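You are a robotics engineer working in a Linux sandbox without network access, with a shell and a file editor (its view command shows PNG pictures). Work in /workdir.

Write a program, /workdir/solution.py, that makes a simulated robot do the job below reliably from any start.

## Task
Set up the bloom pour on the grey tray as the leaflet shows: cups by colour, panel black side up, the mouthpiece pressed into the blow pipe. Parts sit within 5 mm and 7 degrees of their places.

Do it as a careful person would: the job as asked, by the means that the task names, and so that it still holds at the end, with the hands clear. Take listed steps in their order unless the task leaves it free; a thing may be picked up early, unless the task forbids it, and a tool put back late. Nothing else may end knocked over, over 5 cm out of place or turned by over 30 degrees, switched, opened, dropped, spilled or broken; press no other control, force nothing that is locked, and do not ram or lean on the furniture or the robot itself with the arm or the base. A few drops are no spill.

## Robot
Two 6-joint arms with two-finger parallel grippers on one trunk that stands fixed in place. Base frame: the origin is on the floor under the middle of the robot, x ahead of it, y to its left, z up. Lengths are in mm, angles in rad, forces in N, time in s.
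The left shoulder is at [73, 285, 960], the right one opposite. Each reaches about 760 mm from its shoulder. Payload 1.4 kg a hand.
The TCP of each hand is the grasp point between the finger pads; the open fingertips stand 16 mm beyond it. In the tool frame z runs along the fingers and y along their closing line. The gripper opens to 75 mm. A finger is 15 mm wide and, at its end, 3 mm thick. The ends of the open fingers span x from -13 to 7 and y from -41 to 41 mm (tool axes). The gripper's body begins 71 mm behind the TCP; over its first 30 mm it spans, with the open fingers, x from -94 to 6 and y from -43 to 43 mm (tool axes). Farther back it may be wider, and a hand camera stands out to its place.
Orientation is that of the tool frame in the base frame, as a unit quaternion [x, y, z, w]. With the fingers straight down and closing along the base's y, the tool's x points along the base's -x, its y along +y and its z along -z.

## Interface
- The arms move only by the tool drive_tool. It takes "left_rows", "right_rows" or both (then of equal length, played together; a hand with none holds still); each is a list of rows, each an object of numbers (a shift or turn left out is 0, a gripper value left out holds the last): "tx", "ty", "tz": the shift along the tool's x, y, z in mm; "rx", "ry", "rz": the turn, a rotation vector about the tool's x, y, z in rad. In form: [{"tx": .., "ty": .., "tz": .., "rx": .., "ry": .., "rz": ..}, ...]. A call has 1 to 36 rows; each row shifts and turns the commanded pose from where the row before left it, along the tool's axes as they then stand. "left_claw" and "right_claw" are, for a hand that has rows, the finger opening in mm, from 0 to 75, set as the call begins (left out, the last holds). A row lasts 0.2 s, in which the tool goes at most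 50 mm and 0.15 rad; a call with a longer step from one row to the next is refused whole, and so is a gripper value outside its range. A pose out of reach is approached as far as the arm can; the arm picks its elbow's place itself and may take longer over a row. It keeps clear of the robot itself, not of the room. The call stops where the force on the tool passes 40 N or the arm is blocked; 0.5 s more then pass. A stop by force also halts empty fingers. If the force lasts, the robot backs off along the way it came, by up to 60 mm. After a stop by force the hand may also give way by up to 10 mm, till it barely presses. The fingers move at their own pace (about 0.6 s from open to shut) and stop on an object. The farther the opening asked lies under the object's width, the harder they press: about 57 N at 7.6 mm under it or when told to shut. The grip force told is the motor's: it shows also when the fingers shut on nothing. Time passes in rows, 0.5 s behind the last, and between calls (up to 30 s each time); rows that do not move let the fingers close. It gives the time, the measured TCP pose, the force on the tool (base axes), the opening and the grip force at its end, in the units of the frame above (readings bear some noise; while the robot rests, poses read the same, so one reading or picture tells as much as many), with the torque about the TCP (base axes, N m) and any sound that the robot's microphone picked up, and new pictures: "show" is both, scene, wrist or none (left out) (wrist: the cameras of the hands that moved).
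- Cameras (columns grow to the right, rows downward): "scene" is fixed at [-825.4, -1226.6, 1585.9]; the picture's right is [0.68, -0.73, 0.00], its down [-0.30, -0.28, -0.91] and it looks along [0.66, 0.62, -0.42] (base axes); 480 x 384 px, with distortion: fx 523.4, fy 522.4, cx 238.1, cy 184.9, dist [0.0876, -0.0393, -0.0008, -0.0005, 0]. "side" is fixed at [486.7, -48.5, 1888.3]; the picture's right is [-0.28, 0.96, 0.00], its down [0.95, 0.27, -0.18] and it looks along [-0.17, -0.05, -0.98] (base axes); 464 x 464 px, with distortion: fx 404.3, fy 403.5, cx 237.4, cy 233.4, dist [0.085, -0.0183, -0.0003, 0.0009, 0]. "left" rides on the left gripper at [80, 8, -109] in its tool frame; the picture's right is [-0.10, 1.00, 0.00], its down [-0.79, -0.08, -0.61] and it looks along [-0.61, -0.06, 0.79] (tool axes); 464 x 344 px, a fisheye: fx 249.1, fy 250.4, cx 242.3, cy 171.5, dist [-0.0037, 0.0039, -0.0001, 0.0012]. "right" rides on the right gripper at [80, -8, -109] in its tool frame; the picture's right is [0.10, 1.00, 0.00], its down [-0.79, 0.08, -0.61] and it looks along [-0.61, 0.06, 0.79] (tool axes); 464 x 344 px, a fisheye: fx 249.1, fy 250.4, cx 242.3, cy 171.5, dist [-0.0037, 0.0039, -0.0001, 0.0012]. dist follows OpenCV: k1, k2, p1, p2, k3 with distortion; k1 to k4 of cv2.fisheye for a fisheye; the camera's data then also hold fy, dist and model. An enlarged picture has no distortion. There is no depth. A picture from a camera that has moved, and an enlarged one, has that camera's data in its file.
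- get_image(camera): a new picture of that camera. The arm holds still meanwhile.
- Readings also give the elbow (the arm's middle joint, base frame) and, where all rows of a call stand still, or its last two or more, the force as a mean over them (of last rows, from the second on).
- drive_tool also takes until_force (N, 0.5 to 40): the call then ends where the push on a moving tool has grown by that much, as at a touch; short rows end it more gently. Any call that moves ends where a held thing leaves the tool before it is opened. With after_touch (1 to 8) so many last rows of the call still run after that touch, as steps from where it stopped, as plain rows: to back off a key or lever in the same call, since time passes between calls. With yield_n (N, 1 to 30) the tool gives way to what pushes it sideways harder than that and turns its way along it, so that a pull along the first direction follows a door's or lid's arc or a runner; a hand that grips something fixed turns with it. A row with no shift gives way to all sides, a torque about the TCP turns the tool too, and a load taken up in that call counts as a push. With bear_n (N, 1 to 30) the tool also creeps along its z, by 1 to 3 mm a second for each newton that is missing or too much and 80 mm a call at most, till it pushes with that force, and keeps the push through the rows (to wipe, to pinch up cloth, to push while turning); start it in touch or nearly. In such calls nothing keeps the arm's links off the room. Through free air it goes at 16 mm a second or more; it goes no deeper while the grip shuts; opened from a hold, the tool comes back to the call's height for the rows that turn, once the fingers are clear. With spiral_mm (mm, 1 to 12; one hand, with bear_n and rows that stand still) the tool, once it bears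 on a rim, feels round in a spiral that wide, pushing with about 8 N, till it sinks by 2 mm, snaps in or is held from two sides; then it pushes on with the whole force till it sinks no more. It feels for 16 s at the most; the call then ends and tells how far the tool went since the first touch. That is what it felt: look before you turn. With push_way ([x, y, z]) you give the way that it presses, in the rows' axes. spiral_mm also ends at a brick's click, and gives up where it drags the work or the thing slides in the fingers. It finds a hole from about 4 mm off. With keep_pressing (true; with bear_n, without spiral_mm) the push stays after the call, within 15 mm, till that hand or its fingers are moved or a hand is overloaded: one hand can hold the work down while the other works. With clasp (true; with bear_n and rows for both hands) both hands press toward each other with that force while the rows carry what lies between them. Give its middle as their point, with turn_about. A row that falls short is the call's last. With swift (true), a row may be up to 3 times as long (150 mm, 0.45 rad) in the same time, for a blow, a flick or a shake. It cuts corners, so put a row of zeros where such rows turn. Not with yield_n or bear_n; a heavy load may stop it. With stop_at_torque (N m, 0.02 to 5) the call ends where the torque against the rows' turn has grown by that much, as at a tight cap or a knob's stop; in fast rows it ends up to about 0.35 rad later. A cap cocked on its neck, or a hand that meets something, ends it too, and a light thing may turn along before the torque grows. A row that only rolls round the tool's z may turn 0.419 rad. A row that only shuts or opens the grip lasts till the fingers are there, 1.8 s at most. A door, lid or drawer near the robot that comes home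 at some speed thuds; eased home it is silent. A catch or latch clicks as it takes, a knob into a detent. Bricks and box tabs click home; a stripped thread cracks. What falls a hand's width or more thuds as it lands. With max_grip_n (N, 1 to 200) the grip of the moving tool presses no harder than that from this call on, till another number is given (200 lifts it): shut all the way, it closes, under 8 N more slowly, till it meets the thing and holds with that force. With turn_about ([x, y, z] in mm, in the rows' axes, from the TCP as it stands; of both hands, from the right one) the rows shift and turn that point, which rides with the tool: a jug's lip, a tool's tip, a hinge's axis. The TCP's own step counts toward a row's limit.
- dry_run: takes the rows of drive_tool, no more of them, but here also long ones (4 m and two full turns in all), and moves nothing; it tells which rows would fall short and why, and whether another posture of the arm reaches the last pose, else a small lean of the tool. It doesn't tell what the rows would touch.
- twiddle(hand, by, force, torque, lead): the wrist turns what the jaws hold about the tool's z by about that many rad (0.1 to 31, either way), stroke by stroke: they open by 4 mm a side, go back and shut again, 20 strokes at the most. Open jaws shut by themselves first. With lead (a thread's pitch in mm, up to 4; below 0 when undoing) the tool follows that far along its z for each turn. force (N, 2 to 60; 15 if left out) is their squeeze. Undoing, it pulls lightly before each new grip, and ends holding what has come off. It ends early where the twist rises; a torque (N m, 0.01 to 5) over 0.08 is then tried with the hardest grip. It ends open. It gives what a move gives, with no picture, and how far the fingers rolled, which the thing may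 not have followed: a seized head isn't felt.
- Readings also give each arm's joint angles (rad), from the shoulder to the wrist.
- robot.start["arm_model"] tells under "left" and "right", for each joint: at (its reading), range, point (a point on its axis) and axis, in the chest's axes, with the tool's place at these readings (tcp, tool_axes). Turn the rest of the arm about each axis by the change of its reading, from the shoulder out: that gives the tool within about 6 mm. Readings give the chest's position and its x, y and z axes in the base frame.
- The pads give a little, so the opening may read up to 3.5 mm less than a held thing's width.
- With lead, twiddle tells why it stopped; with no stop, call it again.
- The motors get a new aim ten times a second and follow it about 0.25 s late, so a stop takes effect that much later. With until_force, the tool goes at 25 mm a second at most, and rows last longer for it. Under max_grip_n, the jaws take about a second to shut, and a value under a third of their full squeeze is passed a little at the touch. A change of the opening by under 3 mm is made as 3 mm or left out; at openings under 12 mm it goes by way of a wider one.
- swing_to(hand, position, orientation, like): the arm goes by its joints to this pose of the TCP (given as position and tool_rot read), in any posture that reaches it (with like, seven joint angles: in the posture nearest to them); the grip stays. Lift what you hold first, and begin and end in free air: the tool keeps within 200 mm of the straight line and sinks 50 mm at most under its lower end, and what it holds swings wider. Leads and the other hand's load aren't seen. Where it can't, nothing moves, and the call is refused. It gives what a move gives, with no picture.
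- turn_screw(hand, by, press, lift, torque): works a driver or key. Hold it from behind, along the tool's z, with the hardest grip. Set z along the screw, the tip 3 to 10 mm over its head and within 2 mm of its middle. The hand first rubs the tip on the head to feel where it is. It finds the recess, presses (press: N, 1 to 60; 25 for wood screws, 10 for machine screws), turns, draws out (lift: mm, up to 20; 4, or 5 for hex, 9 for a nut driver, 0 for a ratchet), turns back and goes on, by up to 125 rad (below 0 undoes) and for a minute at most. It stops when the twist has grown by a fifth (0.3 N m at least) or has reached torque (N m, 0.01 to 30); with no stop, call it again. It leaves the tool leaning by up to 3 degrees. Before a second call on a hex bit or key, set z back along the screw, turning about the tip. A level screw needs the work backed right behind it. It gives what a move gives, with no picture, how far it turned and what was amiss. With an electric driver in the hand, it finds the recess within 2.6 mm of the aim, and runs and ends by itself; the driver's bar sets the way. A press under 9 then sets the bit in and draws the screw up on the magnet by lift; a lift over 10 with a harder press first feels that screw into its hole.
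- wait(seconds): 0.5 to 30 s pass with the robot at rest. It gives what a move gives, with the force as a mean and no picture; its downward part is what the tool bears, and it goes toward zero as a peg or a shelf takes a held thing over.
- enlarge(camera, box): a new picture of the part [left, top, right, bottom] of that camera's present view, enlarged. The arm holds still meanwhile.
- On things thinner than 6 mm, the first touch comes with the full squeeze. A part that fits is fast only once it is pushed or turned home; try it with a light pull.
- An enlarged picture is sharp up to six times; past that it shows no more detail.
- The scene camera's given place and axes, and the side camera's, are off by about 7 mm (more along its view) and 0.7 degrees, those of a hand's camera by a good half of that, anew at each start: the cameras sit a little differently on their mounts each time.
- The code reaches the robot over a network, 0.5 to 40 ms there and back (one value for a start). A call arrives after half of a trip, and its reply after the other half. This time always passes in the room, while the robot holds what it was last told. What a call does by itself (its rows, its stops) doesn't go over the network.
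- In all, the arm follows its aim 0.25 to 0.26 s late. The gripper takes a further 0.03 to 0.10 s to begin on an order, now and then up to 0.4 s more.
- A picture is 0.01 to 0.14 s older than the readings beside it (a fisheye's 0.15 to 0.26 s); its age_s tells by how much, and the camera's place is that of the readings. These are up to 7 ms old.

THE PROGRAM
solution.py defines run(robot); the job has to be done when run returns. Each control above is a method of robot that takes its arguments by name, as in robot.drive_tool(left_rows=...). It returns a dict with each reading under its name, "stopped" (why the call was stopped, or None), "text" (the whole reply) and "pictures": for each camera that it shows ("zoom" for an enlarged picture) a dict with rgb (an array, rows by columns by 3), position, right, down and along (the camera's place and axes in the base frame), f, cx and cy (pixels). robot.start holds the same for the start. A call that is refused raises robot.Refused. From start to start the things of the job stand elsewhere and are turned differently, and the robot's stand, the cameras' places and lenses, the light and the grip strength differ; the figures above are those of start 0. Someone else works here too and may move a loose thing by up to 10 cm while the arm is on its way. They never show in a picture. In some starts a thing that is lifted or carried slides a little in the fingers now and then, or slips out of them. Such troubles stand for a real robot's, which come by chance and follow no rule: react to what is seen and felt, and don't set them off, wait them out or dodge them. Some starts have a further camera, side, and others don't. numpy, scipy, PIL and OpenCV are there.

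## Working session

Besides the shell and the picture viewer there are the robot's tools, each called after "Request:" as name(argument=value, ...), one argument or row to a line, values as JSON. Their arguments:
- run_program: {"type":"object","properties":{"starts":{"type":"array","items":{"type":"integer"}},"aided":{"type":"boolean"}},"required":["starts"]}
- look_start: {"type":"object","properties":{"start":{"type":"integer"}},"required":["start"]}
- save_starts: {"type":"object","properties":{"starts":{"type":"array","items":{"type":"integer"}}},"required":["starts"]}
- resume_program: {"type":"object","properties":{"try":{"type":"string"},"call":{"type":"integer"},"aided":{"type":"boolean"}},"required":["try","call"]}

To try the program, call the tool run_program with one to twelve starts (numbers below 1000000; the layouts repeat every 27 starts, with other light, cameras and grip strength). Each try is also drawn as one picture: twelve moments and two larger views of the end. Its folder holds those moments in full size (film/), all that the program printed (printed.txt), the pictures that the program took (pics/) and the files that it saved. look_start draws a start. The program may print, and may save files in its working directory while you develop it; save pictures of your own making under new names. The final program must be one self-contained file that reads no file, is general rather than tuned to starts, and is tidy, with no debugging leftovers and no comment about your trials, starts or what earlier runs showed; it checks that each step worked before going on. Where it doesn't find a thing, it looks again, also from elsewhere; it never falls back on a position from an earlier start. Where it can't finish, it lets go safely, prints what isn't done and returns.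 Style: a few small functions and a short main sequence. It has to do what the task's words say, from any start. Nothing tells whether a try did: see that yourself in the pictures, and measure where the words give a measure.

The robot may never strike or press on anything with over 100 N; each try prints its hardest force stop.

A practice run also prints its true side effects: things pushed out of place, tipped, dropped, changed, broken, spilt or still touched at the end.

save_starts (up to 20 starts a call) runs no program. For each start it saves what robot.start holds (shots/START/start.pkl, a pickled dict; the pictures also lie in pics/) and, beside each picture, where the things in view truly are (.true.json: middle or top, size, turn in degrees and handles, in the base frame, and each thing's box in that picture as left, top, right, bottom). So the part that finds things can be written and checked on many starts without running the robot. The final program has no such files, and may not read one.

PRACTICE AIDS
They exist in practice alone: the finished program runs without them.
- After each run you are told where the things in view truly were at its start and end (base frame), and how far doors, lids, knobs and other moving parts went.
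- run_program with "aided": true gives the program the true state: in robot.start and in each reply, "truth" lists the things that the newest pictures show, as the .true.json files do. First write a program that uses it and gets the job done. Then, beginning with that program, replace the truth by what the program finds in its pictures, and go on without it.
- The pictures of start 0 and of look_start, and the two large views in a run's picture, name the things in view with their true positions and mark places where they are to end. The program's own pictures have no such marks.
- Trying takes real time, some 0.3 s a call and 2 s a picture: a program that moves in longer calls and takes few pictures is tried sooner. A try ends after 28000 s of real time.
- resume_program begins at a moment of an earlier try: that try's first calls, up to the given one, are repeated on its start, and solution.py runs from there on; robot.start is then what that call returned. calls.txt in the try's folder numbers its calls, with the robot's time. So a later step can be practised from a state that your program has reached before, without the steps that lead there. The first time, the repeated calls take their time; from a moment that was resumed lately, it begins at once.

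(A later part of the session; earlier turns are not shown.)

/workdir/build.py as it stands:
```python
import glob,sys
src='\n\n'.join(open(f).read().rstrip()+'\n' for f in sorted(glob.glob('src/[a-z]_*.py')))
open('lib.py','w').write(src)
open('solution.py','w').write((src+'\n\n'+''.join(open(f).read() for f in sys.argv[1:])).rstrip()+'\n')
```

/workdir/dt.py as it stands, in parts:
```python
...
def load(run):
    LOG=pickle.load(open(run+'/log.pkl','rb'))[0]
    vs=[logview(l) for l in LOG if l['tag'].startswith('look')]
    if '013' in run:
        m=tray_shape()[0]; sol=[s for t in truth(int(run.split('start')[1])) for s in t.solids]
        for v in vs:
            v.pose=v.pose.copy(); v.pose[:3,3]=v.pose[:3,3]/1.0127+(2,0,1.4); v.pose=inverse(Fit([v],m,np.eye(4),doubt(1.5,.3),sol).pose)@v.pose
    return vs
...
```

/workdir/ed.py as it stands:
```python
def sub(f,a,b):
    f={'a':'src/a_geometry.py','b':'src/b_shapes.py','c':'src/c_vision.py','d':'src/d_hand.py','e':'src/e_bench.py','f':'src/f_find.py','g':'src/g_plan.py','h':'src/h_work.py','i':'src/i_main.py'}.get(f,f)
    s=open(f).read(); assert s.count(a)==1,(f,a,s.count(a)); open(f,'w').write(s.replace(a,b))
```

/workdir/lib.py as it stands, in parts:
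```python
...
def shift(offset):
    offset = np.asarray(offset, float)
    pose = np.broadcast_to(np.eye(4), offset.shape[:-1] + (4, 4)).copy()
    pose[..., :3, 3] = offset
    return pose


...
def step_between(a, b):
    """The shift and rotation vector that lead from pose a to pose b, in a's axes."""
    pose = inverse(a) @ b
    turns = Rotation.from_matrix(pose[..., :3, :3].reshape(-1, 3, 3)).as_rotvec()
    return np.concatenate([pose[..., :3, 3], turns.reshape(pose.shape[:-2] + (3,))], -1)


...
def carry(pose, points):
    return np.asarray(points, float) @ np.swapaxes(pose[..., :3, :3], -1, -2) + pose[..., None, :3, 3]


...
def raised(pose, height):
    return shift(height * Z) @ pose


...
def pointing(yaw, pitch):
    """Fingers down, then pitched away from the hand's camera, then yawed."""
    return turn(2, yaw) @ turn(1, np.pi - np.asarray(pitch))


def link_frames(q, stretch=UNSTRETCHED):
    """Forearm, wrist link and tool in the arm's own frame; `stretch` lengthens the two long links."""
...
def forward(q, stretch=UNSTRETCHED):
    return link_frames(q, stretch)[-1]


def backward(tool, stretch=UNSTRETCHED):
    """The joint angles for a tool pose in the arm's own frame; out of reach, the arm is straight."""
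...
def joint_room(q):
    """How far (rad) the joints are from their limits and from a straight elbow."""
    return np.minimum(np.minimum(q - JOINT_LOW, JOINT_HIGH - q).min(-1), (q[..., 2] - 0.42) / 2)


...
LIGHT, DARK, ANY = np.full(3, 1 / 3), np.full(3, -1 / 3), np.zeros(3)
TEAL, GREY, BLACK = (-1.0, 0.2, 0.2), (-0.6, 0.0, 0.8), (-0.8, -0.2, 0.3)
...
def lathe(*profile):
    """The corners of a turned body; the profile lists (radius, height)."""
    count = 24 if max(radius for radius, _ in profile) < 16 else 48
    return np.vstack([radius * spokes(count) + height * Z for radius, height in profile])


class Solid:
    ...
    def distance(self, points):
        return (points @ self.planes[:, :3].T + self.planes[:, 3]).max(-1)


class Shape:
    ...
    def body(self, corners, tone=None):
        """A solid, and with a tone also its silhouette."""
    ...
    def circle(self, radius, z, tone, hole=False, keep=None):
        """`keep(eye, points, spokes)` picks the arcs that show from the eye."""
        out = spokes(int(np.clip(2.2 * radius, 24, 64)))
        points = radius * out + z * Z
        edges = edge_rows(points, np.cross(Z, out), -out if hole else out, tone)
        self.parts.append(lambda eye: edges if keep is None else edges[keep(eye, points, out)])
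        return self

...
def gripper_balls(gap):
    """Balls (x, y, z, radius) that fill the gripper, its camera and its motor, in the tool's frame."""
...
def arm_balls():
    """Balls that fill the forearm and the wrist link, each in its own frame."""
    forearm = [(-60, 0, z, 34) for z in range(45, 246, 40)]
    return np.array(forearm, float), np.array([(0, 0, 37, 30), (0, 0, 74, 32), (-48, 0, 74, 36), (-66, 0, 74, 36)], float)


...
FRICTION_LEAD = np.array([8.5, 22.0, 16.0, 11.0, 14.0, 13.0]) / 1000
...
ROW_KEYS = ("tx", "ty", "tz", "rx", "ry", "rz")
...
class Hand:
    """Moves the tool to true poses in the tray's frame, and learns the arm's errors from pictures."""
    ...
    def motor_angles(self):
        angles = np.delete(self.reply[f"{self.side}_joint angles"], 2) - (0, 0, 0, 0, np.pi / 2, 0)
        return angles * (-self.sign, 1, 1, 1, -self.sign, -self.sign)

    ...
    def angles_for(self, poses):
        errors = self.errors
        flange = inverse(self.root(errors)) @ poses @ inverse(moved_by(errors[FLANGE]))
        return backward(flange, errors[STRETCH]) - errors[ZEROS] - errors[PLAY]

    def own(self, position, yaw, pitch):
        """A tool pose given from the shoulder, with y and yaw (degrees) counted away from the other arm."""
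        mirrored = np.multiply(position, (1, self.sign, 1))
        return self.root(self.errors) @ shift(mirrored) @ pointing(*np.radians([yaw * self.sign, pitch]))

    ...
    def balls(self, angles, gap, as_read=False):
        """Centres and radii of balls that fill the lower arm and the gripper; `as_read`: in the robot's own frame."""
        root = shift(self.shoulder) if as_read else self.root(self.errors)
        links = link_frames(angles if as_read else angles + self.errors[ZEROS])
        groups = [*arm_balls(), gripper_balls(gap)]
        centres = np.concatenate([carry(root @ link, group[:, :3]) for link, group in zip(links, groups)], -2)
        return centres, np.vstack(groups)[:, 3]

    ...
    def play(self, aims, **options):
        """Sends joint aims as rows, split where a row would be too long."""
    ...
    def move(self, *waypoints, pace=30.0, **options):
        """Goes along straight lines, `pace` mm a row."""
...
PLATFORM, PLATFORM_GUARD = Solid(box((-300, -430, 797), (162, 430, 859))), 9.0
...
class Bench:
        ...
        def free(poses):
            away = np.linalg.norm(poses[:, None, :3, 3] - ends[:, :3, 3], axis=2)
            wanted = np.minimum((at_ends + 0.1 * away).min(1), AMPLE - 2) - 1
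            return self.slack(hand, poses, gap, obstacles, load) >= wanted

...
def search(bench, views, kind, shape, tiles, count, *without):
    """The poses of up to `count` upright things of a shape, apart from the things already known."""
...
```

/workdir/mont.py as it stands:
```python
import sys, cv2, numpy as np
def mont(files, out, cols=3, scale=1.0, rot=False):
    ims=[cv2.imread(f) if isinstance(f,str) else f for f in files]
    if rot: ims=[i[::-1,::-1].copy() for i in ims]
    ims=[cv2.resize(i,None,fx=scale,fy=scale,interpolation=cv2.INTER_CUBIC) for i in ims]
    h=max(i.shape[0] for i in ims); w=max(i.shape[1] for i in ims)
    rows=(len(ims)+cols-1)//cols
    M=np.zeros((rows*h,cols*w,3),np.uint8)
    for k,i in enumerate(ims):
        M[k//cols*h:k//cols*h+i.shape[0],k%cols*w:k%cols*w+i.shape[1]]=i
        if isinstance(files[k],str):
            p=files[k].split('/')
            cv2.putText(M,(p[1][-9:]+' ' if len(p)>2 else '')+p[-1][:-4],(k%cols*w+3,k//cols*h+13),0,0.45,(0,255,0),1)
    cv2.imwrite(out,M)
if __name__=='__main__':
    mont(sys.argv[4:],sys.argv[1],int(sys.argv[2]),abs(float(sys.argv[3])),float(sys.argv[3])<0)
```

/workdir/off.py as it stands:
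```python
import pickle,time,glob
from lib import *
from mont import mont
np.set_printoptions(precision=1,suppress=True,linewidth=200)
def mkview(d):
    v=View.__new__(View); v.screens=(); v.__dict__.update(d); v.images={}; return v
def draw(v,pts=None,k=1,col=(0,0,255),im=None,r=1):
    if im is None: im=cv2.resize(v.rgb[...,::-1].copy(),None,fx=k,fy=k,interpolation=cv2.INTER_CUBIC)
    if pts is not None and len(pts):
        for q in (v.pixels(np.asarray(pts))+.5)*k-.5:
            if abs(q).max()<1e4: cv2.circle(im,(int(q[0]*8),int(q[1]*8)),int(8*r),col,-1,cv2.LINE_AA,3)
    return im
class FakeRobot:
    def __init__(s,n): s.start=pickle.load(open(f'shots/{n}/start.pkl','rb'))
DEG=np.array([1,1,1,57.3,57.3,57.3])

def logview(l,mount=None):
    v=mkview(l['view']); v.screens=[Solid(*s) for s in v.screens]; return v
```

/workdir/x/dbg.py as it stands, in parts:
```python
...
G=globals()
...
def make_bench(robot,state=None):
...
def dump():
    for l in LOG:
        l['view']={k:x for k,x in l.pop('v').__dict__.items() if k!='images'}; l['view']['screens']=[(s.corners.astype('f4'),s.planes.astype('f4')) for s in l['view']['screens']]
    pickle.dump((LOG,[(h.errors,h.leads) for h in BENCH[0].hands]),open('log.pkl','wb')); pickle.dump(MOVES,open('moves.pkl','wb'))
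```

```bash
cd /workdir && ls runs/017_start3/state[0-9][0-9].pkl; cat > x/s3.py <<'EOF'
def rows_for(h,aims):
    part=np.vstack([h.aim,aims]); return [dict(zip(ROW_KEYS, s.tolist())) for s in step_between(forward(part[:-1]), forward(part[1:]))]
def run(robot):
    bench=make_bench(robot,'/workdir/runs/017_start3/state36.pkl')
    h=bench.hands[1]; r=h.robot
    M={m['call']:m for m in pickle.load(open('/workdir/runs/017_start3/moves.pkl','rb'))}
    for c in sorted(M):
        if 36<c<=43:
            m=M[c]; hh=bench.hands[m['side']=='right']
            d=r.dry_run(**{m['side']+'_rows':rows_for(hh,m['aims'])})
            hh.play(list(m['aims']), **({'right_claw':68.} if c==37 else {}))
            print(c,'DRY',d['text'][:330],[k for k in d if k not in('text',)][:3]); print('   ',(hh.aim-hh.motor_angles())*1000,hh.reply['text'].split('time_s')[0][:300])
    print(h.reply['text'][-500:])
    h.move(raised(h.pose,60)); print((h.aim-h.motor_angles())*1000)
    T=shift(h.shoulder)@forward(h.aim)
    t0=h.reply['time_s']
    h.reply=r.swing_to(hand='right',position=T[:3,3].tolist(),orientation=Rotation.from_matrix(T[:3,:3]).as_quat().tolist(),like=list(h.reply['right_joint angles']))
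    print('swing',h.reply['time_s']-t0,(h.aim-h.motor_angles())*1000,h.reply['text'][:300])
    h.move(h.rest); print((h.aim-h.motor_angles())*1000)
EOF
python build.py x/dbg.py x/s3.py
```

```text
runs/017_start3/state36.pkl
runs/017_start3/state48.pkl
runs/017_start3/state60.pkl
runs/017_start3/state72.pkl
runs/017_start3/state84.pkl
runs/017_start3/state96.pkl
```

Request:
resume_program(
  try="017_start3",
  call=36,
)

```text
start 3: the program ran to its end; ended at 83 s after 13 calls; force stops 0; side effects: none; picture: runs/018_start3/film.png
truly, at the start (base frame, mm): stand pot middle [492.0, 237.0, 759.0], turned -130.0 degrees; stand pot middle [492.0, 362.0, 759.0], turned 180.0 degrees; primed oval panel middle [317.0, 302.0, 787.0], turned -90.0 degrees; mixing stick middle [533.0, -195.0, 794.0], turned 0.0 degrees; lidded black paint cup middle [342.0, -308.0, 754.0], turned -90.0 degrees; lidded white paint cup middle [272.0, -411.0, 754.0], turned -5.0 degrees; stand pot middle [437.0, -300.0, 759.0], turned -80.0 degrees; lidded pink paint cup middle [267.0, -308.0, 754.0], turned -90.0 degrees; mixing stick middle [533.0, -318.0, 794.0], turned 0.0 degrees; mixing stick middle [533.0, -236.0, 794.0], turned 0.0 degrees; lidded yellow paint cup middle [267.0, -228.0, 754.0], turned -90.0 degrees; mixing stick middle [533.0, -359.0, 794.0], turned 0.0 degrees; lidded purple paint cup middle [342.0, -228.0, 754.0], turned -90.0 degrees; activator bottle middle [339.0, -405.0, 771.0], turned 118.0 degrees; short blow pipe middle [427.0, -395.0, 802.0], turned 180.0 degrees; mixing stick middle [533.0, -277.0, 794.0], turned 0.0 degrees
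truly, at the end (base frame, mm): stand pot middle [492.0, 237.0, 759.0], turned -130.0 degrees; stand pot middle [492.0, 362.0, 759.0], turned 180.0 degrees; primed oval panel middle [317.0, 302.0, 787.0], turned -90.0 degrees; mixing stick middle [533.0, -195.0, 794.0], turned 0.0 degrees; lidded black paint cup middle [342.0, -308.0, 754.0], turned -90.0 degrees; lidded white paint cup middle [272.0, -411.0, 754.0], turned -5.0 degrees; stand pot middle [437.0, -300.0, 759.0], turned -80.0 degrees; lidded pink paint cup middle [267.0, -308.0, 754.0], turned -90.0 degrees; mixing stick middle [533.0, -318.0, 794.0], turned 0.0 degrees; mixing stick middle [533.0, -236.0, 794.0], turned 0.0 degrees; lidded yellow paint cup middle [267.0, -228.0, 754.0], turned -90.0 degrees; mixing stick middle [533.0, -359.0, 794.0], turned 0.0 degrees; lidded purple paint cup middle [342.0, -228.0, 754.0], turned -90.0 degrees; activator bottle middle [339.0, -405.0, 771.0], turned 118.0 degrees; short blow pipe middle [427.0, -395.0, 802.0], turned 180.0 degrees; mixing stick middle [533.0, -277.0, 794.0], turned 0.0 degrees
37 DRY every row is in reach ['stopped', 'every row is in reach', 'pictures']
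    [ 11.8  -2.5 -25.4  19.7  14.   10.1] 
38 DRY every row is in reach ['stopped', 'every row is in reach', 'pictures']
    [13.7  9.9  5.  -4.8 14.1 -3.2] 
41 DRY right hand would fall short: row 6 (row 6: the arm would meet the robot's body; short by 5.0 mm and 0.0 rad; no clear posture reaches the last pose from here; it does with the tool turned by [-0.262, 0.052, 0.017] rad about the base axes) ['stopped', 'right hand would fall short', 'pictures']
    [ 14.1  35.5  15.8 -43.8 -19.7  20.1] 
42 DRY every row is in reach ['stopped', 'every row is in reach', 'pictures']
    [ 13.8  46.6  23.8 -63.9 -21.8  17.7] 
43 DRY every row is in reach ['stopped', 'every row is in reach', 'pictures']
    [ 24.9  63.7  28.8 -83.9 -23.7  30.5] 
-1.8, 3.0]
right_wrist_torque: [-0.09, 0.02, 0.04]
right_finger_gap: 68.0
right_grasp_force: 0.1
right_joint angles: [0.536, 0.028, 0.0, 2.541, 0.581, 1.548, -1.606]
right_elbow: [84.0, -286.0, 1224.0]
right hand out of reach, approached as far as the arm can: row 6 (row 6: the arm would meet the robot's body; short by 3.0 mm and 0.0 rad)
right joints allow a turn about the tool's z of: [4.014, 0.0]
chest position: [0.1, 0.1, 960.1]
chest axes: [[1.0, 0.0, 0.0], [0.0, 1.0, 0.0], [0.0, 0.0, 1.0]]
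[ 10.1  15.2  17.7 -50.4 -18.2   7.9]
swing 0.7999999999999972 [  3.1  10.2  16.7 -24.4 -16.2   3.9] time_s: 78.3
left_position: [276.0, 297.0, 1019.4]
left_tool_rot: [-0.004, 0.975, -0.011, 0.22]
left_force: [2.1, -1.7, 1.7]
left_wrist_torque: [0.07, -0.06, 0.01]
left_finger_gap: 75.0
left_grasp_force: 0.1
left_joint angles: [-0.005, -0.443, 0.0, 2.028, 1.114, 1.548, 0.007]
left_elbow: [-33.2, 300
[-13.4  -9.1 -17.6  13.6   8.9   6.5]
```

```bash
cd /workdir && cat > x/s3.py <<'EOF'
import re
def run(robot):
    bench=make_bench(robot,'/workdir/runs/017_start3/state36.pkl')
    rng=np.random.default_rng(1); out=[]
    for k in range(700):
        h=bench.hands[k%2]
        while True:
            x,y=rng.uniform(190,340),rng.uniform(-60,460)*h.sign
            yaw,pitch=rng.uniform(-np.pi,np.pi),np.radians(rng.choice([0,0,10,20,30,40,50,60,75,90]))
            T=shift((x,y,0)-h.shoulder*(1,1,0))@pointing(yaw,pitch)
            zs=np.r_[-10,np.linspace(-30,-225,35)]
            P_=np.array([raised(T,z) for z in zs]); q=backward(P_)
            if joint_room(q).min()>0.03: break
        mid=forward((h.aim+q[0])/2)
        P2=np.concatenate([[forward(h.aim),mid],P_[[0,*range(2,36)]]])
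        rows=[dict(zip(ROW_KEYS,s.tolist())) for s in step_between(P2[:-1],P2[1:])]
        try: t=robot.dry_run(**{h.side+'_rows':rows})['text']
        except robot.Refused as e: t='REF '+str(e)
        out.append((h.side,h.shoulder,P2[1:],t))
    pickle.dump(out,open('guard.pkl','wb'))
    print([o[3][:200] for o in out if 'short' in o[3]][:2])
EOF
python build.py x/dbg.py x/s3.py
```

```text
(no output)
```

Request:
resume_program(
  try="017_start3",
  call=36,
)

```text
start 3: the program ran to its end; ended at 73 s after 700 calls; force stops 0; side effects: none; picture: runs/019_start3/film.png
truly, at the start (base frame, mm): stand pot middle [492.0, 237.0, 759.0], turned -130.0 degrees; stand pot middle [492.0, 362.0, 759.0], turned 180.0 degrees; primed oval panel middle [317.0, 302.0, 787.0], turned -90.0 degrees; mixing stick middle [533.0, -195.0, 794.0], turned 0.0 degrees; lidded black paint cup middle [342.0, -308.0, 754.0], turned -90.0 degrees; lidded white paint cup middle [272.0, -411.0, 754.0], turned -5.0 degrees; stand pot middle [437.0, -300.0, 759.0], turned -80.0 degrees; lidded pink paint cup middle [267.0, -308.0, 754.0], turned -90.0 degrees; mixing stick middle [533.0, -318.0, 794.0], turned 0.0 degrees; mixing stick middle [533.0, -236.0, 794.0], turned 0.0 degrees; lidded yellow paint cup middle [267.0, -228.0, 754.0], turned -90.0 degrees; mixing stick middle [533.0, -359.0, 794.0], turned 0.0 degrees; lidded purple paint cup middle [342.0, -228.0, 754.0], turned -90.0 degrees; activator bottle middle [339.0, -405.0, 771.0], turned 118.0 degrees; short blow pipe middle [427.0, -395.0, 802.0], turned 180.0 degrees; mixing stick middle [533.0, -277.0, 794.0], turned 0.0 degrees
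truly, at the end (base frame, mm): stand pot middle [492.0, 237.0, 759.0], turned -130.0 degrees; stand pot middle [492.0, 362.0, 759.0], turned 180.0 degrees; primed oval panel middle [317.0, 302.0, 787.0], turned -90.0 degrees; mixing stick middle [533.0, -195.0, 794.0], turned 0.0 degrees; lidded black paint cup middle [342.0, -308.0, 754.0], turned -90.0 degrees; lidded white paint cup middle [272.0, -411.0, 754.0], turned -5.0 degrees; stand pot middle [437.0, -300.0, 759.0], turned -80.0 degrees; lidded pink paint cup middle [267.0, -308.0, 754.0], turned -90.0 degrees; mixing stick middle [533.0, -318.0, 794.0], turned 0.0 degrees; mixing stick middle [533.0, -236.0, 794.0], turned 0.0 degrees; lidded yellow paint cup middle [267.0, -228.0, 754.0], turned -90.0 degrees; mixing stick middle [533.0, -359.0, 794.0], turned 0.0 degrees; lidded purple paint cup middle [342.0, -228.0, 754.0], turned -90.0 degrees; activator bottle middle [339.0, -405.0, 771.0], turned 118.0 degrees; short blow pipe middle [427.0, -395.0, 802.0], turned 180.0 degrees; mixing stick middle [533.0, -277.0, 794.0], turned 0.0 degrees
["left hand would fall short: row 26, 27, 28, 29, 30, 31, 32, 33, 34, 35, 36 (row 26: the arm would meet the robot's body; short by 6.0 mm and 0.0 rad; no clear posture reaches the last pose from here; ", "right hand would fall short: row 21, 22, 23, 24, 25, 26, 27, 28, 29, 30, 31, 32, 33, 34, 35, 36 (row 21: the arm would meet the robot's body; short by 7.0 mm and 0.0 rad; no clear posture reaches the "]
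```

```bash
cd /workdir; cat > gd.py <<'EOF'
from off import *
import re,collections
D=pickle.load(open('runs/019_start3/guard.pkl','rb'))
H={s:Hand(FakeRobot(3),s) for s in('left','right')}
S=[];free=[];why=collections.Counter()
for side,sh,P,t in D:
    m=re.search(r'\(row (\d+): ([^;]*); short by ([\d.]+)',t)
    if not m: why[t[:25]]+=1; free.append((side,P[-1])); continue
    r=int(m[1]); why[m[2]]+=1
    if r>2 and 'body' in m[2]: S.append((side,raised(P[r-1],min(float(m[3]),6))))
print(why,len(S))
pickle.dump((S,free),open('guard.pkl','wb'))
def ev(side,T):
    h=H[side]; q=backward(T); c,r=h.balls(q,75,True); d=PLATFORM.distance(c)-r; return d.min(),d.argmin(),q,c[d.argmin()]
R=[ev(*s) for s in S]; d=np.array([r[0] for r in R]); print(np.percentile(d,[0,5,25,50,75,90,95,100]))
by=collections.defaultdict(list)
for r in R: by[int(r[1])].append(r[0])
B=np.vstack([*arm_balls(),gripper_balls(75)])
for k in sorted(by): print(k,B[k],len(by[k]),np.percentile(by[k],[0,50,100]))
print('free',np.sort([ev(*f)[0] for f in free])[:10])
EOF
python gd.py
```

```text
Counter({'every row is in reach': 385, "the arm would meet the robot's body": 315}) 315
[-19.3  -8.7  -5.4  -1.1   1.8   7.1  13.5  59.2]
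5 [-60.   0. 245.  34.] 2 [9.1 9.3 9.4]
7 [ 0.  0. 74. 32.] 2 [-8.  -7.5 -7. ]
10 [  5.6 -38.9  14.7   1.4] 22 [-2.1  0.9 55.2]
11 [ 5.6 38.9 14.7  1.4] 13 [-2.1  1.5 50.5]
12 [ -0.4 -38.9  14.7   1.4] 1 [-2.1 -2.1 -2.1]
13 [-0.4 38.9 14.7  1.4] 1 [1.6 1.6 1.6]
14 [ -6.5 -38.9  14.7   1.4] 3 [-0.8  0.6  1.6]
15 [-6.5 38.9 14.7  1.4] 3 [-2.1  0.1  1. ]
17 [ 5.2 39.3 10.   1.8] 1 [2.6 2.6 2.6]
23 [-9.2 39.3 10.   1.8] 1 [-0.1 -0.1 -0.1]
24 [  4.7 -39.8   5.    2.3] 2 [ 1.2 18.  34.8]
25 [ 4.7 39.8  5.   2.3] 1 [26.4 26.4 26.4]
30 [-12.1 -39.8   5.    2.3] 3 [-0.   0.2  1.9]
31 [-12.1  39.8   5.    2.3] 3 [-0.   0.6  1. ]
32 [  4.3 -40.2   0.    2.7] 1 [1.5 1.5 1.5]
40 [-15.  -40.2   0.    2.7] 1 [0.6 0.6 0.6]
41 [-15.   40.2   0.    2.7] 1 [11.7 11.7 11.7]
42 [  3.8 -40.7  -5.    3.2] 2 [0.8 1.5 2.2]
43 [ 3.8 40.7 -5.   3.2] 5 [ 0.6  1.8 17.3]
50 [-18.  -40.7  -5.    3.2] 2 [ 1.7 10.1 18.4]
52 [  3.3 -41.2 -11.    3.7] 2 [1.6 1.8 2. ]
53 [  3.3  41.2 -11.    3.7] 3 [ 0.3  1.7 17.7]
61 [-16.5  41.2 -11.    3.7] 1 [1.1 1.1 1.1]
63 [-21.5  41.2 -11.    3.7] 3 [0.9 2.5 3.1]
64 [  1.8 -42.7 -18.    5.2] 4 [0.6 1.3 2.3]
65 [  1.8  42.7 -18.    5.2] 5 [0.2 1.1 2.1]
73 [-24.7  42.7 -18.    5.2] 2 [2.4 2.4 2.4]
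74 [  0.2 -44.3 -26.    6.8] 5 [ 0.9  1.1 59.2]
75 [  0.2  44.3 -26.    6.8] 2 [0.3 0.9 1.5]
77 [ -9.4  44.3 -26.    6.8] 1 [-0.6 -0.6 -0.6]
80 [-28.4 -44.3 -26.    6.8] 2 [1.2 2.  2.8]
81 [-28.4  44.3 -26.    6.8] 2 [1.2 1.9 2.6]
82 [ -1.7 -46.2 -35.    8.7] 2 [-0.   1.   2.1]
83 [ -1.7  46.2 -35.    8.7] 5 [-0.6  0.8  2.1]
88 [-32.6 -46.2 -35.    8.7] 2 [3.2 3.7 4.3]
89 [-32.6  46.2 -35.    8.7] 1 [4.3 4.3 4.3]
90 [ -3.6 -48.1 -44.   10.6] 2 [-0.4 -0.1  0.1]
91 [ -3.6  48.1 -44.   10.6] 2 [-1.3 -0.7 -0.1]
94 [-25.7 -48.1 -44.   10.6] 1 [1.1 1.1 1.1]
96 [-36.8 -48.1 -44.   10.6] 3 [2. 4. 4.]
97 [-36.8  48.1 -44.   10.6] 2 [0.5 1.  1.5]
98 [ -4.9 -49.4 -52.   11.9] 12 [0.7 2.8 6.6]
99 [ -4.9  49.4 -52.   11.9] 5 [1.3 1.7 7.1]
100 [-16.9 -49.4 -52.   11.9] 1 [0.7 0.7 0.7]
103 [-28.9  49.4 -52.   11.9] 1 [1.8 1.8 1.8]
104 [-40.9 -49.4 -52.   11.9] 6 [ 3.1  8.8 12.9]
105 [-40.9  49.4 -52.   11.9] 9 [ 2.1  6.3 15.4]
106 [-83. -32. -70.  13.] 3 [10.2 10.6 18.2]
110 [-83.  11. -70.  13.] 1 [12.7 12.7 12.7]
112 [-83.  32. -70.  13.] 5 [ 8.  10.7 15.1]
138 [ -4. -32. -70.  13.] 1 [3.2 3.2 3.2]
154 [  88.   -8. -118.   17.] 130 [-12.   -5.4   3.7]
155 [  88.    8. -118.   17.] 19 [-19.3  -7.    1.8]
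free [-11.3  -4.4  -3.7  -3.5  -2.8  -2.4  -1.1  -0.4  -0.2   0.2]
```

```bash
cd /workdir && cat > gd2.py <<'EOF'
from off import *
S,free=pickle.load(open('guard.pkl','rb'))
H={s:Hand(FakeRobot(3),s) for s in('left','right')}
np.set_printoptions(precision=0)
def ev(side,T):
    h=H[side]; q=backward(T); c,r=h.balls(q,75,True); d=PLATFORM.distance(c)-r; return d,q,c
for s,T in S:
    d,q,c=ev(s,T)
    if d.min()>12:
        print(s[0],round(d.min()),d.argmin(),'tcp',T[:3,3]+H[s].shoulder,'pitch',round(np.degrees(np.arccos(-T[2,2]))),'q',np.round(q,2).tolist(),'ball',c[d.argmin()],'wristball',round(d[:10].min()),d[:10].argmin())
q=np.array([.536,.028,2.541,.581,-.023,-1.606]); print(forward(q)[:3,3]+H['right'].shoulder); d,q,c=ev('right',forward(q)); print(d.min(),d.argmin(),c[d.argmin()],d[:10])
EOF
python gd2.py
```

```text
r 43 10 tcp [ 225. -377.  919.] pitch 20 q [-0.42, -0.51, 2.44, 0.87, 0.09, 0.26] ball [ 200. -407.  903.] wristball 199 7
r 13 110 tcp [ 252. -181.  815.] pitch 0 q [0.75, 0.04, 2.51, 0.6, -0.0, -1.67] ball [ 183. -134.  885.] wristball 86 8
l 26 10 tcp [216. 192. 902.] pitch 20 q [-0.59, -0.46, 2.49, 0.77, 0.06, 0.18] ball [189. 165. 886.] wristball 182 7
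r 44 10 tcp [ 192. -272.  919.] pitch 0 q [-0.13, -0.58, 2.48, 1.24, 0.0, 1.56] ball [ 154. -262.  904.] wristball 190 8
l 50 11 tcp [198. 263. 925.] pitch 50 q [-1.0, -0.46, 2.51, 1.36, -0.84, -1.93] ball [175. 296. 911.] wristball 152 9
l 17 43 tcp [203. 275. 873.] pitch 10 q [-0.13, -0.44, 2.58, 0.85, -0.09, -0.52] ball [182. 310. 877.] wristball 153 7
r 55 10 tcp [ 192. -249.  930.] pitch 0 q [0.07, -0.61, 2.44, 1.31, 0.0, 1.91] ball [ 156. -233.  916.] wristball 202 8
l 54 10 tcp [199. 236. 930.] pitch 20 q [-0.41, -0.64, 2.45, 1.0, 0.1, 0.27] ball [174. 206. 915.] wristball 211 7
r 13 104 tcp [ 244. -379.  793.] pitch 10 q [-0.48, 0.03, 2.61, 0.48, 0.17, 1.43] ball [ 187. -392.  851.] wristball 73 7
l 18 50 tcp [217.  -6. 762.] pitch 50 q [-0.8, 0.62, 2.09, 0.44, 0.87, 1.58] ball [184.  18. 779.] wristball 94 5
l 18 53 tcp [192. 229. 866.] pitch 10 q [-0.45, -0.41, 2.59, 0.81, -0.09, -0.51] ball [183. 270. 877.] wristball 147 7
r 59 74 tcp [ 236. -236.  901.] pitch 20 q [0.38, -0.46, 2.49, 0.79, 0.13, 0.36] ball [ 226. -281.  925.] wristball 181 7
l 26 11 tcp [199. 365. 901.] pitch 0 q [0.43, -0.24, 2.36, 1.03, 0.0, 0.01] ball [178. 398. 886.] wristball 172 8
l 35 24 tcp [217. 282. 902.] pitch 10 q [-0.14, -0.41, 2.45, 0.94, 0.04, 0.24] ball [199. 246. 896.] wristball 182 7
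r 15 112 tcp [ 255. -334.  808.] pitch 0 q [0.03, -0.1, 2.68, 0.57, -0.0, -1.99] ball [ 190. -273.  878.] wristball 83 7
r 15 105 tcp [ 243. -121.  781.] pitch 20 q [0.72, 0.22, 2.46, 0.34, -0.33, -1.19] ball [ 189. -119.  844.] wristball 62 7
r 18 106 tcp [ 247. -334.  781.] pitch 20 q [-0.1, 0.1, 2.6, 0.57, 0.32, 1.97] ball [ 193. -367.  875.] wristball 62 7
l 26 25 tcp [210. 310. 890.] pitch 0 q [0.14, -0.25, 2.41, 0.98, -0.0, -0.24] ball [191. 345. 885.] wristball 162 8
[ 261. -227.  809.]
15.780561593738526 112 [ 191. -176.  881.] [326. 292. 258. 225. 191. 158. 125.  86.  84.  99.]
```

```bash
cd /workdir && cat > gd3.py <<'EOF'
from off import *
S,free=pickle.load(open('guard.pkl','rb'))
H={s:Hand(FakeRobot(3),s) for s in('left','right')}
np.set_printoptions(precision=0)
S.append(('right',forward(np.array([.536,.028,2.541,.581,-.023,-1.606]))))
# camera vs own shoulder
for s,T in S:
    h=H[s]; q=backward(T); c,r=h.balls(q,75,True); d=PLATFORM.distance(c)-r
    if d.min()>10 and q[1]<-0.2:
        cam=c[-2:]-h.shoulder; print(np.hypot(cam[:,0],cam[:,1]).round(),cam[:,2].round(),round(q[1],2),end=' | ')
print()
for x,y,z in [(-94,43,-71),(-94,45,-60),(-98,47,-55),(-94,43,-55),(-100,45,-62)]:
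    out=[]
    for s,T in S:
        h=H[s]; q=backward(T); c,r=h.balls(q,75,True); d=PLATFORM.distance(c)-r
        if d.min()>5 and q[1]>-0.2:
            e=PLATFORM.distance(carry(shift(h.shoulder)@T,[(x,y,z),(x,-y,z),(x,y,-100),(x,-y,-100),(-45,y+10,z),(-45,-y-10,z)])); out.append((min(d.min(),e.min())))
    print((x,y,z),np.sort(out)[::-1][:14])
EOF
python gd3.py
```

```text
[65. 75.] [40. 40.] -0.51 | [68. 76.] [22. 22.] -0.46 | [177. 188.] [77. 77.] -0.58 | [154. 141.] [-27. -27.] -0.46 | [88. 72.] [14. 14.] -0.44 | [202. 211.] [88. 88.] -0.61 | [40. 53.] [51. 51.] -0.64 | [91. 75.] [7. 7.] -0.41 | [77. 89.] [21. 21.] -0.46 | [65. 66.] [59. 59.] -0.24 | [56. 67.] [43. 43.] -0.41 | [77. 67.] [48. 48.] -0.25 | 
(-94, 43, -71) [18. 18. 16. 15. 15. 13. 13. 12. 11. 11. 11. 11. 10. 10.]
(-94, 45, -60) [15. 14. 13. 13. 13. 12. 12. 12. 11. 11. 10. 10. 10.  9.]
(-98, 47, -55) [13. 13. 12. 11. 11. 11. 10. 10.  9.  9.  9.  9.  9.  8.]
(-94, 43, -55) [15. 14. 13. 13. 13. 12. 12. 11. 11. 10. 10.  9.  9.  9.]
(-100, 45, -62) [18. 15. 15. 15. 13. 13. 12. 11. 11. 11. 11. 10. 10. 10.]
```

```bash
cd /workdir && cat > fr.py <<'EOF'
from off import *
import sys
def levers(q):
    """horizontal lever terms of gravity about each joint: mass points at elbow, forearm, wrist, hand"""
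    def z(q):
        f,w,t=link_frames(q)
        return np.stack([f[...,2,3],(f@shift((-60,0,122)))[...,2,3],w[...,2,3],(t@shift((-44,0,-130)))[...,2,3]],-1)
    return np.stack([(z(q+1e-5*np.eye(6)[j])-z(q))/1e-5 for j in range(6)],-2)
rows=[]
for run in sys.argv[1:]:
    M=pickle.load(open(f'runs/{run}/moves.pkl','rb')); last={}
    for m in M:
        if run=='017_start3' and m['call']>40: break
        a=m['aims']; prev=last.get(m['side']); last[m['side']]=m
        if prev is None or m['stopped'] or len(a)<5 or np.abs(a[-1]-a[-3]).max()>1e-9: continue
        for j in range(6):
            x=a[:,j]; dx=np.diff(x); nz=np.flatnonzero(np.abs(dx)>1e-6)
            if not len(nz): continue
            s=np.sign(dx[nz[-1]]); k=nz[-1]
            while k>0 and dx[k-1]*s>=0: k-=1
            trav=abs(x[-1]-x[k])
            if trav<2.6*FRICTION_LEAD[j]: continue
            rows.append((run,m['side'],j,s,(x[-1]-m['motors'][j])*1000,levers(m['motors'])[j],abs(dx[nz[-1]])*1000,m['held']!='None',m['motors'],np.abs(dx[nz[-3:]]).mean()*1000))
pickle.dump(rows,open('fr.pkl','wb'))
for j in range(6):
    for s in(-1,1):
        R=[r for r in rows if r[2]==j and r[3]==s]; e=np.array([r[4] for r in R]); G=np.array([r[5] for r in R]); v=np.array([r[9] for r in R])
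        keys=sorted({r[:2] for r in R}); A=np.array([[r[:2]==k for k in keys] for r in R],float)
        def sd(F):
            w=np.ones(len(e))
            for _ in range(10): c=np.linalg.lstsq(F*w[:,None],e*w,rcond=None)[0]; res=e-F@c; w=1/np.sqrt(1+(res/4)**2)
            return 1.48*np.median(abs(res)),c
        g=G@[0.5,0.6,0.7,1.0]/100
        s0,c0=sd(A); s1,c1=sd(np.c_[A,np.abs(g)]); s2,c2=sd(np.c_[A,np.abs(g),np.minimum(v,30)])
        print(j,s,len(e),f'sd {s0:.1f}',c0,f'| +g {s1:.1f} slope {c1[-1]:.2f} g {np.percentile(g,[5,95])} | +v {s2:.1f} {c2[-1]:.2f}')
EOF
python fr.py 017_start3 017_start4 017_start7
```

```text
0 -1 143 sd 2.5 [-3.7 -6.3 -7.2 -5.6 -5.4 -3.1] | +g 2.5 slope 0.00 g [0. 0.] | +v 2.4 0.08
0 1 81 sd 2.6 [ 4.1  8.   5.  10.9  5.9  7.4] | +g 2.6 slope 0.00 g [0. 0.] | +v 2.7 -0.09
1 -1 34 sd 5.0 [-16.2 -16.  -27.8 -21.1 -27.2 -20. ] | +g 3.1 slope -1.69 g [-11.7  -2.5] | +v 2.5 0.18
1 1 158 sd 5.5 [14.7 11.2 16.2 15.  22.5 12.5] | +g 3.7 slope 2.18 g [-12.   -3.7] | +v 3.8 -0.11
2 -1 102 sd 9.6 [-14.8 -25.7 -22.1 -20.2 -22.1 -18. ] | +g 7.8 slope -5.27 g [-5.5 -4.6] | +v 7.2 -0.28
2 1 119 sd 5.0 [ 9.5 10.8  6.7 15.   9.3 13.6] | +g 4.0 slope 1.59 g [-5.5 -3. ] | +v 4.3 0.05
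3 -1 174 sd 7.5 [-11.5 -11.2 -11.6 -11.5 -13.8 -17.8] | +g 6.0 slope -10.86 g [-0.9  0.1] | +v 5.9 -0.03
3 1 76 sd 6.1 [ 9.4 19.9 14.   9.5 11.6 12.5] | +g 5.1 slope 10.36 g [-0.8  0.2] | +v 5.1 -0.04
4 -1 75 sd 2.5 [-18.2 -13.9 -11.7 -12.  -12.2 -12.6] | +g 2.5 slope 0.12 g [-0.2  0.2] | +v 2.5 -0.05
4 1 67 sd 2.5 [14.3 14.7 13.6 14.1 11.2 12.9] | +g 2.1 slope 24.51 g [-0.2  0.2] | +v 2.2 -0.03
5 -1 93 sd 2.7 [ -7.6 -10.1  -9.7  -8.8  -6.6  -8.9] | +g 2.5 slope 24486666771.09 g [-0.  0.] | +v 2.6 0.01
5 1 70 sd 2.4 [10.3 10.9  9.7  9.8  9.6 11.6] | +g 2.3 slope -38593982515.98 g [-0.  0.] | +v 2.4 0.08
```

```bash
cd /workdir && cat > x/s3.py <<'EOF'
def run(robot):
    bench=make_bench(robot)
    rng=np.random.default_rng(int(robot.start['right_position'][0]*10)); out=[]
    for h in bench.hands[::-1]: h.move(h.rest,rests=0)
    for h in bench.hands:
        for k in range(16):
            while True:
                T=h.own((rng.uniform(230,520),rng.uniform(-150,60),rng.uniform(-30,20)),rng.uniform(-50,50),rng.choice([0,0,15,30,45]))
                if joint_room(h.angles_for(T))>0.12 and T[0,3]<120: break
            h.move(T,rests=0); s=rng.choice([-1,1],6); q=h.aim
            for way in (s,-s):
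                q=q+way*0.07; h.play([q]*3); rec=[(q,h.motor_angles())]
                for d in (0.008,0.008,0.003,0.003,0.003,0):
                    q=q+way*d; h.play([q]*2); rec.append((q,h.motor_angles(),h.reply[h.side+'_position']))
                out.append((h.side,way,rec))
        h.move(h.rest,rests=0)
    pickle.dump(out,open('fric.pkl','wb'))
EOF
python build.py x/dbg.py x/s3.py
```

```text
(no output)
```

Request:
run_program(
  starts=[0,4],
)

```text
start 0: the program ran to its end; ended at 513 s after 484 calls; force stops 0; side effects: none; picture: runs/020_start0/film.png
truly, at the start (base frame, mm): stand pot middle [472.0, 236.0, 759.0], turned -101.0 degrees; stand pot middle [442.0, 362.0, 759.0], turned 180.0 degrees; primed oval panel middle [267.0, 302.0, 787.0], turned -90.0 degrees; mixing stick middle [483.0, -195.0, 794.0], turned 0.0 degrees; lidded black paint cup middle [292.0, -308.0, 754.0], turned -90.0 degrees; lidded white paint cup middle [220.0, -404.0, 754.0], turned -76.0 degrees; stand pot middle [387.0, -300.0, 759.0], turned -80.0 degrees; lidded pink paint cup middle [217.0, -308.0, 754.0], turned -90.0 degrees; mixing stick middle [483.0, -318.0, 794.0], turned 0.0 degrees; mixing stick middle [483.0, -236.0, 794.0], turned 0.0 degrees; lidded yellow paint cup middle [217.0, -228.0, 754.0], turned -90.0 degrees; mixing stick middle [483.0, -359.0, 794.0], turned 0.0 degrees; lidded purple paint cup middle [292.0, -228.0, 754.0], turned -90.0 degrees; activator bottle middle [326.0, -403.0, 771.0], turned -24.0 degrees; short blow pipe middle [377.0, -395.0, 802.0], turned 180.0 degrees; mixing stick middle [483.0, -277.0, 794.0], turned 0.0 degrees
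truly, at the end (base frame, mm): stand pot middle [472.0, 236.0, 759.0], turned -101.0 degrees; stand pot middle [442.0, 362.0, 759.0], turned 180.0 degrees; primed oval panel middle [267.0, 302.0, 787.0], turned -90.0 degrees; mixing stick middle [483.0, -195.0, 794.0], turned 0.0 degrees; lidded black paint cup middle [292.0, -308.0, 754.0], turned -90.0 degrees; lidded white paint cup middle [220.0, -404.0, 754.0], turned -76.0 degrees; stand pot middle [387.0, -300.0, 759.0], turned -80.0 degrees; lidded pink paint cup middle [217.0, -308.0, 754.0], turned -90.0 degrees; mixing stick middle [483.0, -318.0, 794.0], turned 0.0 degrees; mixing stick middle [483.0, -236.0, 794.0], turned 0.0 degrees; lidded yellow paint cup middle [217.0, -228.0, 754.0], turned -90.0 degrees; mixing stick middle [483.0, -359.0, 794.0], turned 0.0 degrees; lidded purple paint cup middle [292.0, -228.0, 754.0], turned -90.0 degrees; activator bottle middle [326.0, -403.0, 771.0], turned -24.0 degrees; short blow pipe middle [377.0, -395.0, 802.0], turned 180.0 degrees; mixing stick middle [483.0, -277.0, 794.0], turned 0.0 degrees

start 4: the program ran to its end; ended at 507 s after 484 calls; force stops 0; side effects: none; picture: runs/020_start4/film.png
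truly, at the start (base frame, mm): stand pot middle [542.0, 387.0, 759.0], turned -130.0 degrees; stand pot middle [542.0, 512.0, 759.0], turned 180.0 degrees; primed oval panel middle [367.0, 452.0, 787.0], turned -90.0 degrees; mixing stick middle [583.0, -45.0, 794.0], turned 0.0 degrees; lidded black paint cup middle [392.0, -158.0, 754.0], turned -90.0 degrees; lidded white paint cup middle [295.0, -242.0, 754.0], turned 81.0 degrees; stand pot middle [487.0, -150.0, 759.0], turned -80.0 degrees; lidded pink paint cup middle [317.0, -158.0, 754.0], turned -90.0 degrees; mixing stick middle [583.0, -168.0, 794.0], turned 0.0 degrees; mixing stick middle [583.0, -86.0, 794.0], turned 0.0 degrees; lidded yellow paint cup middle [317.0, -78.0, 754.0], turned -90.0 degrees; mixing stick middle [583.0, -209.0, 794.0], turned 0.0 degrees; lidded purple paint cup middle [392.0, -78.0, 754.0], turned -90.0 degrees; activator bottle middle [521.0, -65.0, 771.0], turned 91.0 degrees; short blow pipe middle [477.0, -245.0, 802.0], turned 180.0 degrees; mixing stick middle [583.0, -127.0, 794.0], turned 0.0 degrees
truly, at the end (base frame, mm): stand pot middle [542.0, 387.0, 759.0], turned -130.0 degrees; stand pot middle [542.0, 512.0, 759.0], turned 180.0 degrees; primed oval panel middle [367.0, 452.0, 787.0], turned -90.0 degrees; mixing stick middle [583.0, -45.0, 794.0], turned 0.0 degrees; lidded black paint cup middle [392.0, -158.0, 754.0], turned -90.0 degrees; lidded white paint cup middle [295.0, -242.0, 754.0], turned 81.0 degrees; stand pot middle [487.0, -150.0, 759.0], turned -80.0 degrees; lidded pink paint cup middle [317.0, -158.0, 754.0], turned -90.0 degrees; mixing stick middle [583.0, -168.0, 794.0], turned 0.0 degrees; mixing stick middle [583.0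, -86.0, 794.0], turned 0.0 degrees; lidded yellow paint cup middle [317.0, -78.0, 754.0], turned -90.0 degrees; mixing stick middle [583.0, -209.0, 794.0], turned 0.0 degrees; lidded purple paint cup middle [392.0, -78.0, 754.0], turned -90.0 degrees; activator bottle middle [521.0, -65.0, 771.0], turned 91.0 degrees; short blow pipe middle [477.0, -245.0, 802.0], turned 180.0 degrees; mixing stick middle [583.0, -127.0, 794.0], turned 0.0 degrees
```

```bash
cd /workdir; cat > fr2.py <<'EOF'
from off import *
def levers(q):
    def z(q):
        f,w,t=link_frames(q)
        return np.stack([f[...,2,3],(f@shift((-60,0,122)))[...,2,3],w[...,2,3],(t@shift((-44,0,-130)))[...,2,3]],-1)
    return np.stack([(z(q+1e-5*np.eye(6)[j])-z(q))/1e-5 for j in range(6)],-2)
D=[(r,)+d for r in('020_start0','020_start4') for d in pickle.load(open(f'runs/{r}/fric.pkl','rb'))]
E=np.array([[(x[0]-x[1])*1000*d[2] for x in d[3]] for d in D]); W=np.array([d[2] for d in D]); Q=np.array([d[3][1][1] for d in D])
G=np.array([levers(q)@[.5,.6,.7,1.0]/100 for q in Q]); K=np.array([(d[0][-1]=='4')*2+(d[1]=='right') for d in D])
for j in range(6):
    print('joint',j,'mean lead per step',E[:,:,j].mean(0),'sd of change',np.diff(E[:,:,j],axis=1).std(0))
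    for s in(-1,1):
        m=W[:,j]==s; e=E[m,1:6,j].mean(1); A=np.c_[np.eye(4)[K[m]],np.abs(G[m,j])]
        c=np.linalg.lstsq(A,e,rcond=None)[0] if j in(1,2,3,4) else np.r_[np.linalg.lstsq(A[:,:4],e,rcond=None)[0],0]
        print('   ',s,c,f'sd {e.std():.1f} -> {(e-A@c).std():.1f}',np.percentile(G[m,j],[0,100]))
print(E[:8,:,2])
EOF
python fr2.py
```

```text
joint 0 mean lead per step [6.5 8.1 8.6 8.5 9.  8.8 8.5] sd of change [3.2 3.1 2.4 2.2 2.4 0.7]
    -1 [ 9.1  8.   5.  15.7  0. ] sd 13.1 -> 12.5 [0. 0.]
    1 [ 7.   3.4  8.8 11.7  0. ] sd 5.5 -> 4.6 [0. 0.]
joint 1 mean lead per step [15.7 18.1 19.2 19.1 19.1 19.  18.8] sd of change [4.1 3.8 3.  2.8 3.1 2.1]
    -1 [ 4.1  5.8  8.2 -4.   2.4] sd 16.9 -> 15.7 [-10.3  -0.7]
    1 [ 5.6  7.1  1.8 17.   1.9] sd 21.7 -> 20.4 [-10.3  -0.9]
joint 2 mean lead per step [15.2 16.3 16.8 16.2 15.9 16.2 15.7] sd of change [4.8 4.  3.6 3.1 3.  1.1]
    -1 [-27.2 -29.5 -30.7 -23.1   8.7] sd 9.2 -> 8.7 [-6.  -4.9]
    1 [15.3 10.7 15.2 12.6  0. ] sd 8.0 -> 7.8 [-5.9 -4.8]
joint 3 mean lead per step [14.6 15.  15.  14.7 15.1 15.  14.5] sd of change [4.7 4.2 3.2 3.1 2.9 1.7]
    -1 [15.8 12.7 12.5 22.1  2.3] sd 19.1 -> 18.7 [-0.9  0.2]
    1 [ 8.9  1.9  8.8 12.  16.1] sd 11.5 -> 10.6 [-0.9  0.3]
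joint 4 mean lead per step [13.2 13.4 13.4 13.3 13.4 13.  12.5] sd of change [3.9 3.7 2.9 3.  2.9 1.1]
    -1 [12.6 11.8 12.8  8.9 24.5] sd 5.1 -> 4.7 [-0.2  0.2]
    1 [10.4 11.7 12.4 20.7  0. ] sd 12.0 -> 11.3 [-0.2  0.2]
joint 5 mean lead per step [10.7 10.3 10.8 10.3 10.   9.9  9.5] sd of change [3.6 3.7 3.  3.  2.8 0.9]
    -1 [10.8 11.3  9.   7.5  0. ] sd 8.5 -> 8.4 [-0.  0.]
    1 [12.3  8.9 11.1 11.2  0. ] sd 8.4 -> 8.3 [-0.  0.]
[[16.5 17.5 18.5 19.5 10.5 11.5 10.5]
 [30.5 33.5 30.5 31.5 27.5 25.5 25.5]
 [24.9 21.9 24.9 18.9 21.9 19.9 19.9]
 [ 1.1  2.1  5.1  8.1  9.1  9.1  9.1]
 [16.6 17.6 11.6 11.6 12.6 15.6 15.6]
 [26.4 18.4 14.4 12.4 10.4 13.4 11.4]
 [11.6  8.6 11.6  9.6 10.6  8.6  8.6]
 [14.4 18.4 16.4 15.4 17.4 20.4 18.4]]
```

```bash
cd /workdir && cat >> fr2.py <<'EOF'
print('----')
d=np.array([[forward(x[1])[:3,3]-np.array(x[2]) for x in r[3][1:]] for r in D]); dd=d-d.mean(1,keepdims=True)
np.set_printoptions(precision=2); print('fk-pos scatter',dd.std((0,1)), 'between postures',[d[K==k].mean(1).std(0) for k in range(4)])
ok=np.abs(E[:,3,:]).max(1)<42; print(ok.mean(), [ok[K==k].mean() for k in range(4)])
np.set_printoptions(precision=1)
for j in range(6):
    for s in(-1,1):
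        m=(W[:,j]==s)&ok; e=E[m,1:6,j].mean(1); A=np.c_[np.ones(m.sum()),np.abs(G[m,j])]
        c=np.linalg.lstsq(A,e,rcond=None)[0] if j in(1,3) else np.r_[e.mean(),0]
        print('   ',j,s,c,f'sd {e.std():.1f} -> {(e-A@c).std():.1f}',[round((e-A@c)[K[m]==k].mean(),1).item() for k in range(4)])
M=np.array([[x[1] for x in r[3]] for r in D]); mv=np.diff(M,axis=1)*W[:,None]*1000
for j in (0,1,2,3): print(j,np.bincount(np.round(mv[ok,2:5,j]).clip(-1,12).astype(int).ravel()+1))
EOF
python fr2.py | sed -n '/----/,$p'
```

```text
----
fk-pos scatter [0.21 0.22 0.26] between postures [array([0.1 , 0.1 , 0.12]), array([0.14, 0.12, 0.15]), array([0.1 , 0.1 , 0.12]), array([0.1 , 0.1 , 0.09])]
0.921875 [np.float64(0.96875), np.float64(1.0), np.float64(1.0), np.float64(0.71875)]
    0 -1 [6.7 0. ] sd 3.8 -> 3.8 [2.5, 1.3, -1.7, -3.3]
    0 1 [6.8 0. ] sd 4.1 -> 4.1 [-0.9, -3.3, 2.0, 2.6]
    1 -1 [6.8 2.3] sd 6.5 -> 4.1 [-1.8, -0.2, 2.1, -0.0]
    1 1 [5.5 1.6] sd 5.1 -> 3.8 [1.1, 3.3, -2.3, -2.9]
    2 -1 [17.2  0. ] sd 5.9 -> 5.9 [1.7, 1.2, -1.0, -2.9]
    2 1 [14.  0.] sd 6.4 -> 6.4 [1.5, -3.1, 1.3, 0.4]
    3 -1 [10.8  9.3] sd 5.4 -> 4.7 [1.0, -1.5, -1.0, 2.3]
    3 1 [9.5 8.7] sd 6.5 -> 6.1 [1.4, -4.1, 2.0, 0.9]
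    4 -1 [13.5  0. ] sd 4.3 -> 4.3 [0.5, -0.0, 0.5, -1.4]
    4 1 [11.7  0. ] sd 3.9 -> 3.9 [0.5, -0.1, 0.7, -1.6]
    5 -1 [9.8 0. ] sd 7.7 -> 7.7 [0.9, 1.4, -0.8, -2.5]
    5 1 [10.4  0. ] sd 8.3 -> 8.3 [1.9, -1.5, 0.7, -1.4]
0 [ 1 66 22 67 50 51 52 12 25  0  5  1  1  1]
1 [  3 103  14  54  36  32  41   8  33   5  15   5   3   2]
2 [  0 108  20  58  23  29  42  10  26   7  15   4   4   8]
3 [ 4 85 32 63 32 31 40 18 23  2  5  6  6  7]
```

```bash
cd /workdir && python - <<'EOF'
from ed import sub
sub('b','''.body(lathe((8, 59.5), (8, 72), (3, 84)), LIGHT)
    return shape.circle(14, 52, TEAL, keep=far_side)''','''
    return shape.body(lathe((8, 59.5), (8, 72), (3, 84)), ANY)''')
EOF
python build.py && python rs.py bottle runs/017_start7 runs/017_start4
```

```text
12 [0.38, 0.41, 0.65, 0.86]
('flat', 0, 14, 'near') 230 med +0.01 ok 0.82
('flat', 60, 8, 'near') 132 med -0.01 ok 0.69
('flat', 84, 3, 'near') 42 med +0.08 ok 0.38
('side', 0) 161 med -0.04 ok 0.53
('side', 20) 158 med +0.02 ok 0.42
('side', 40) 172 med -0.00 ok 0.55
('side', 60) 178 med -0.03 ok 0.67
('side', 80) 42 med -0.03 ok 0.60
```

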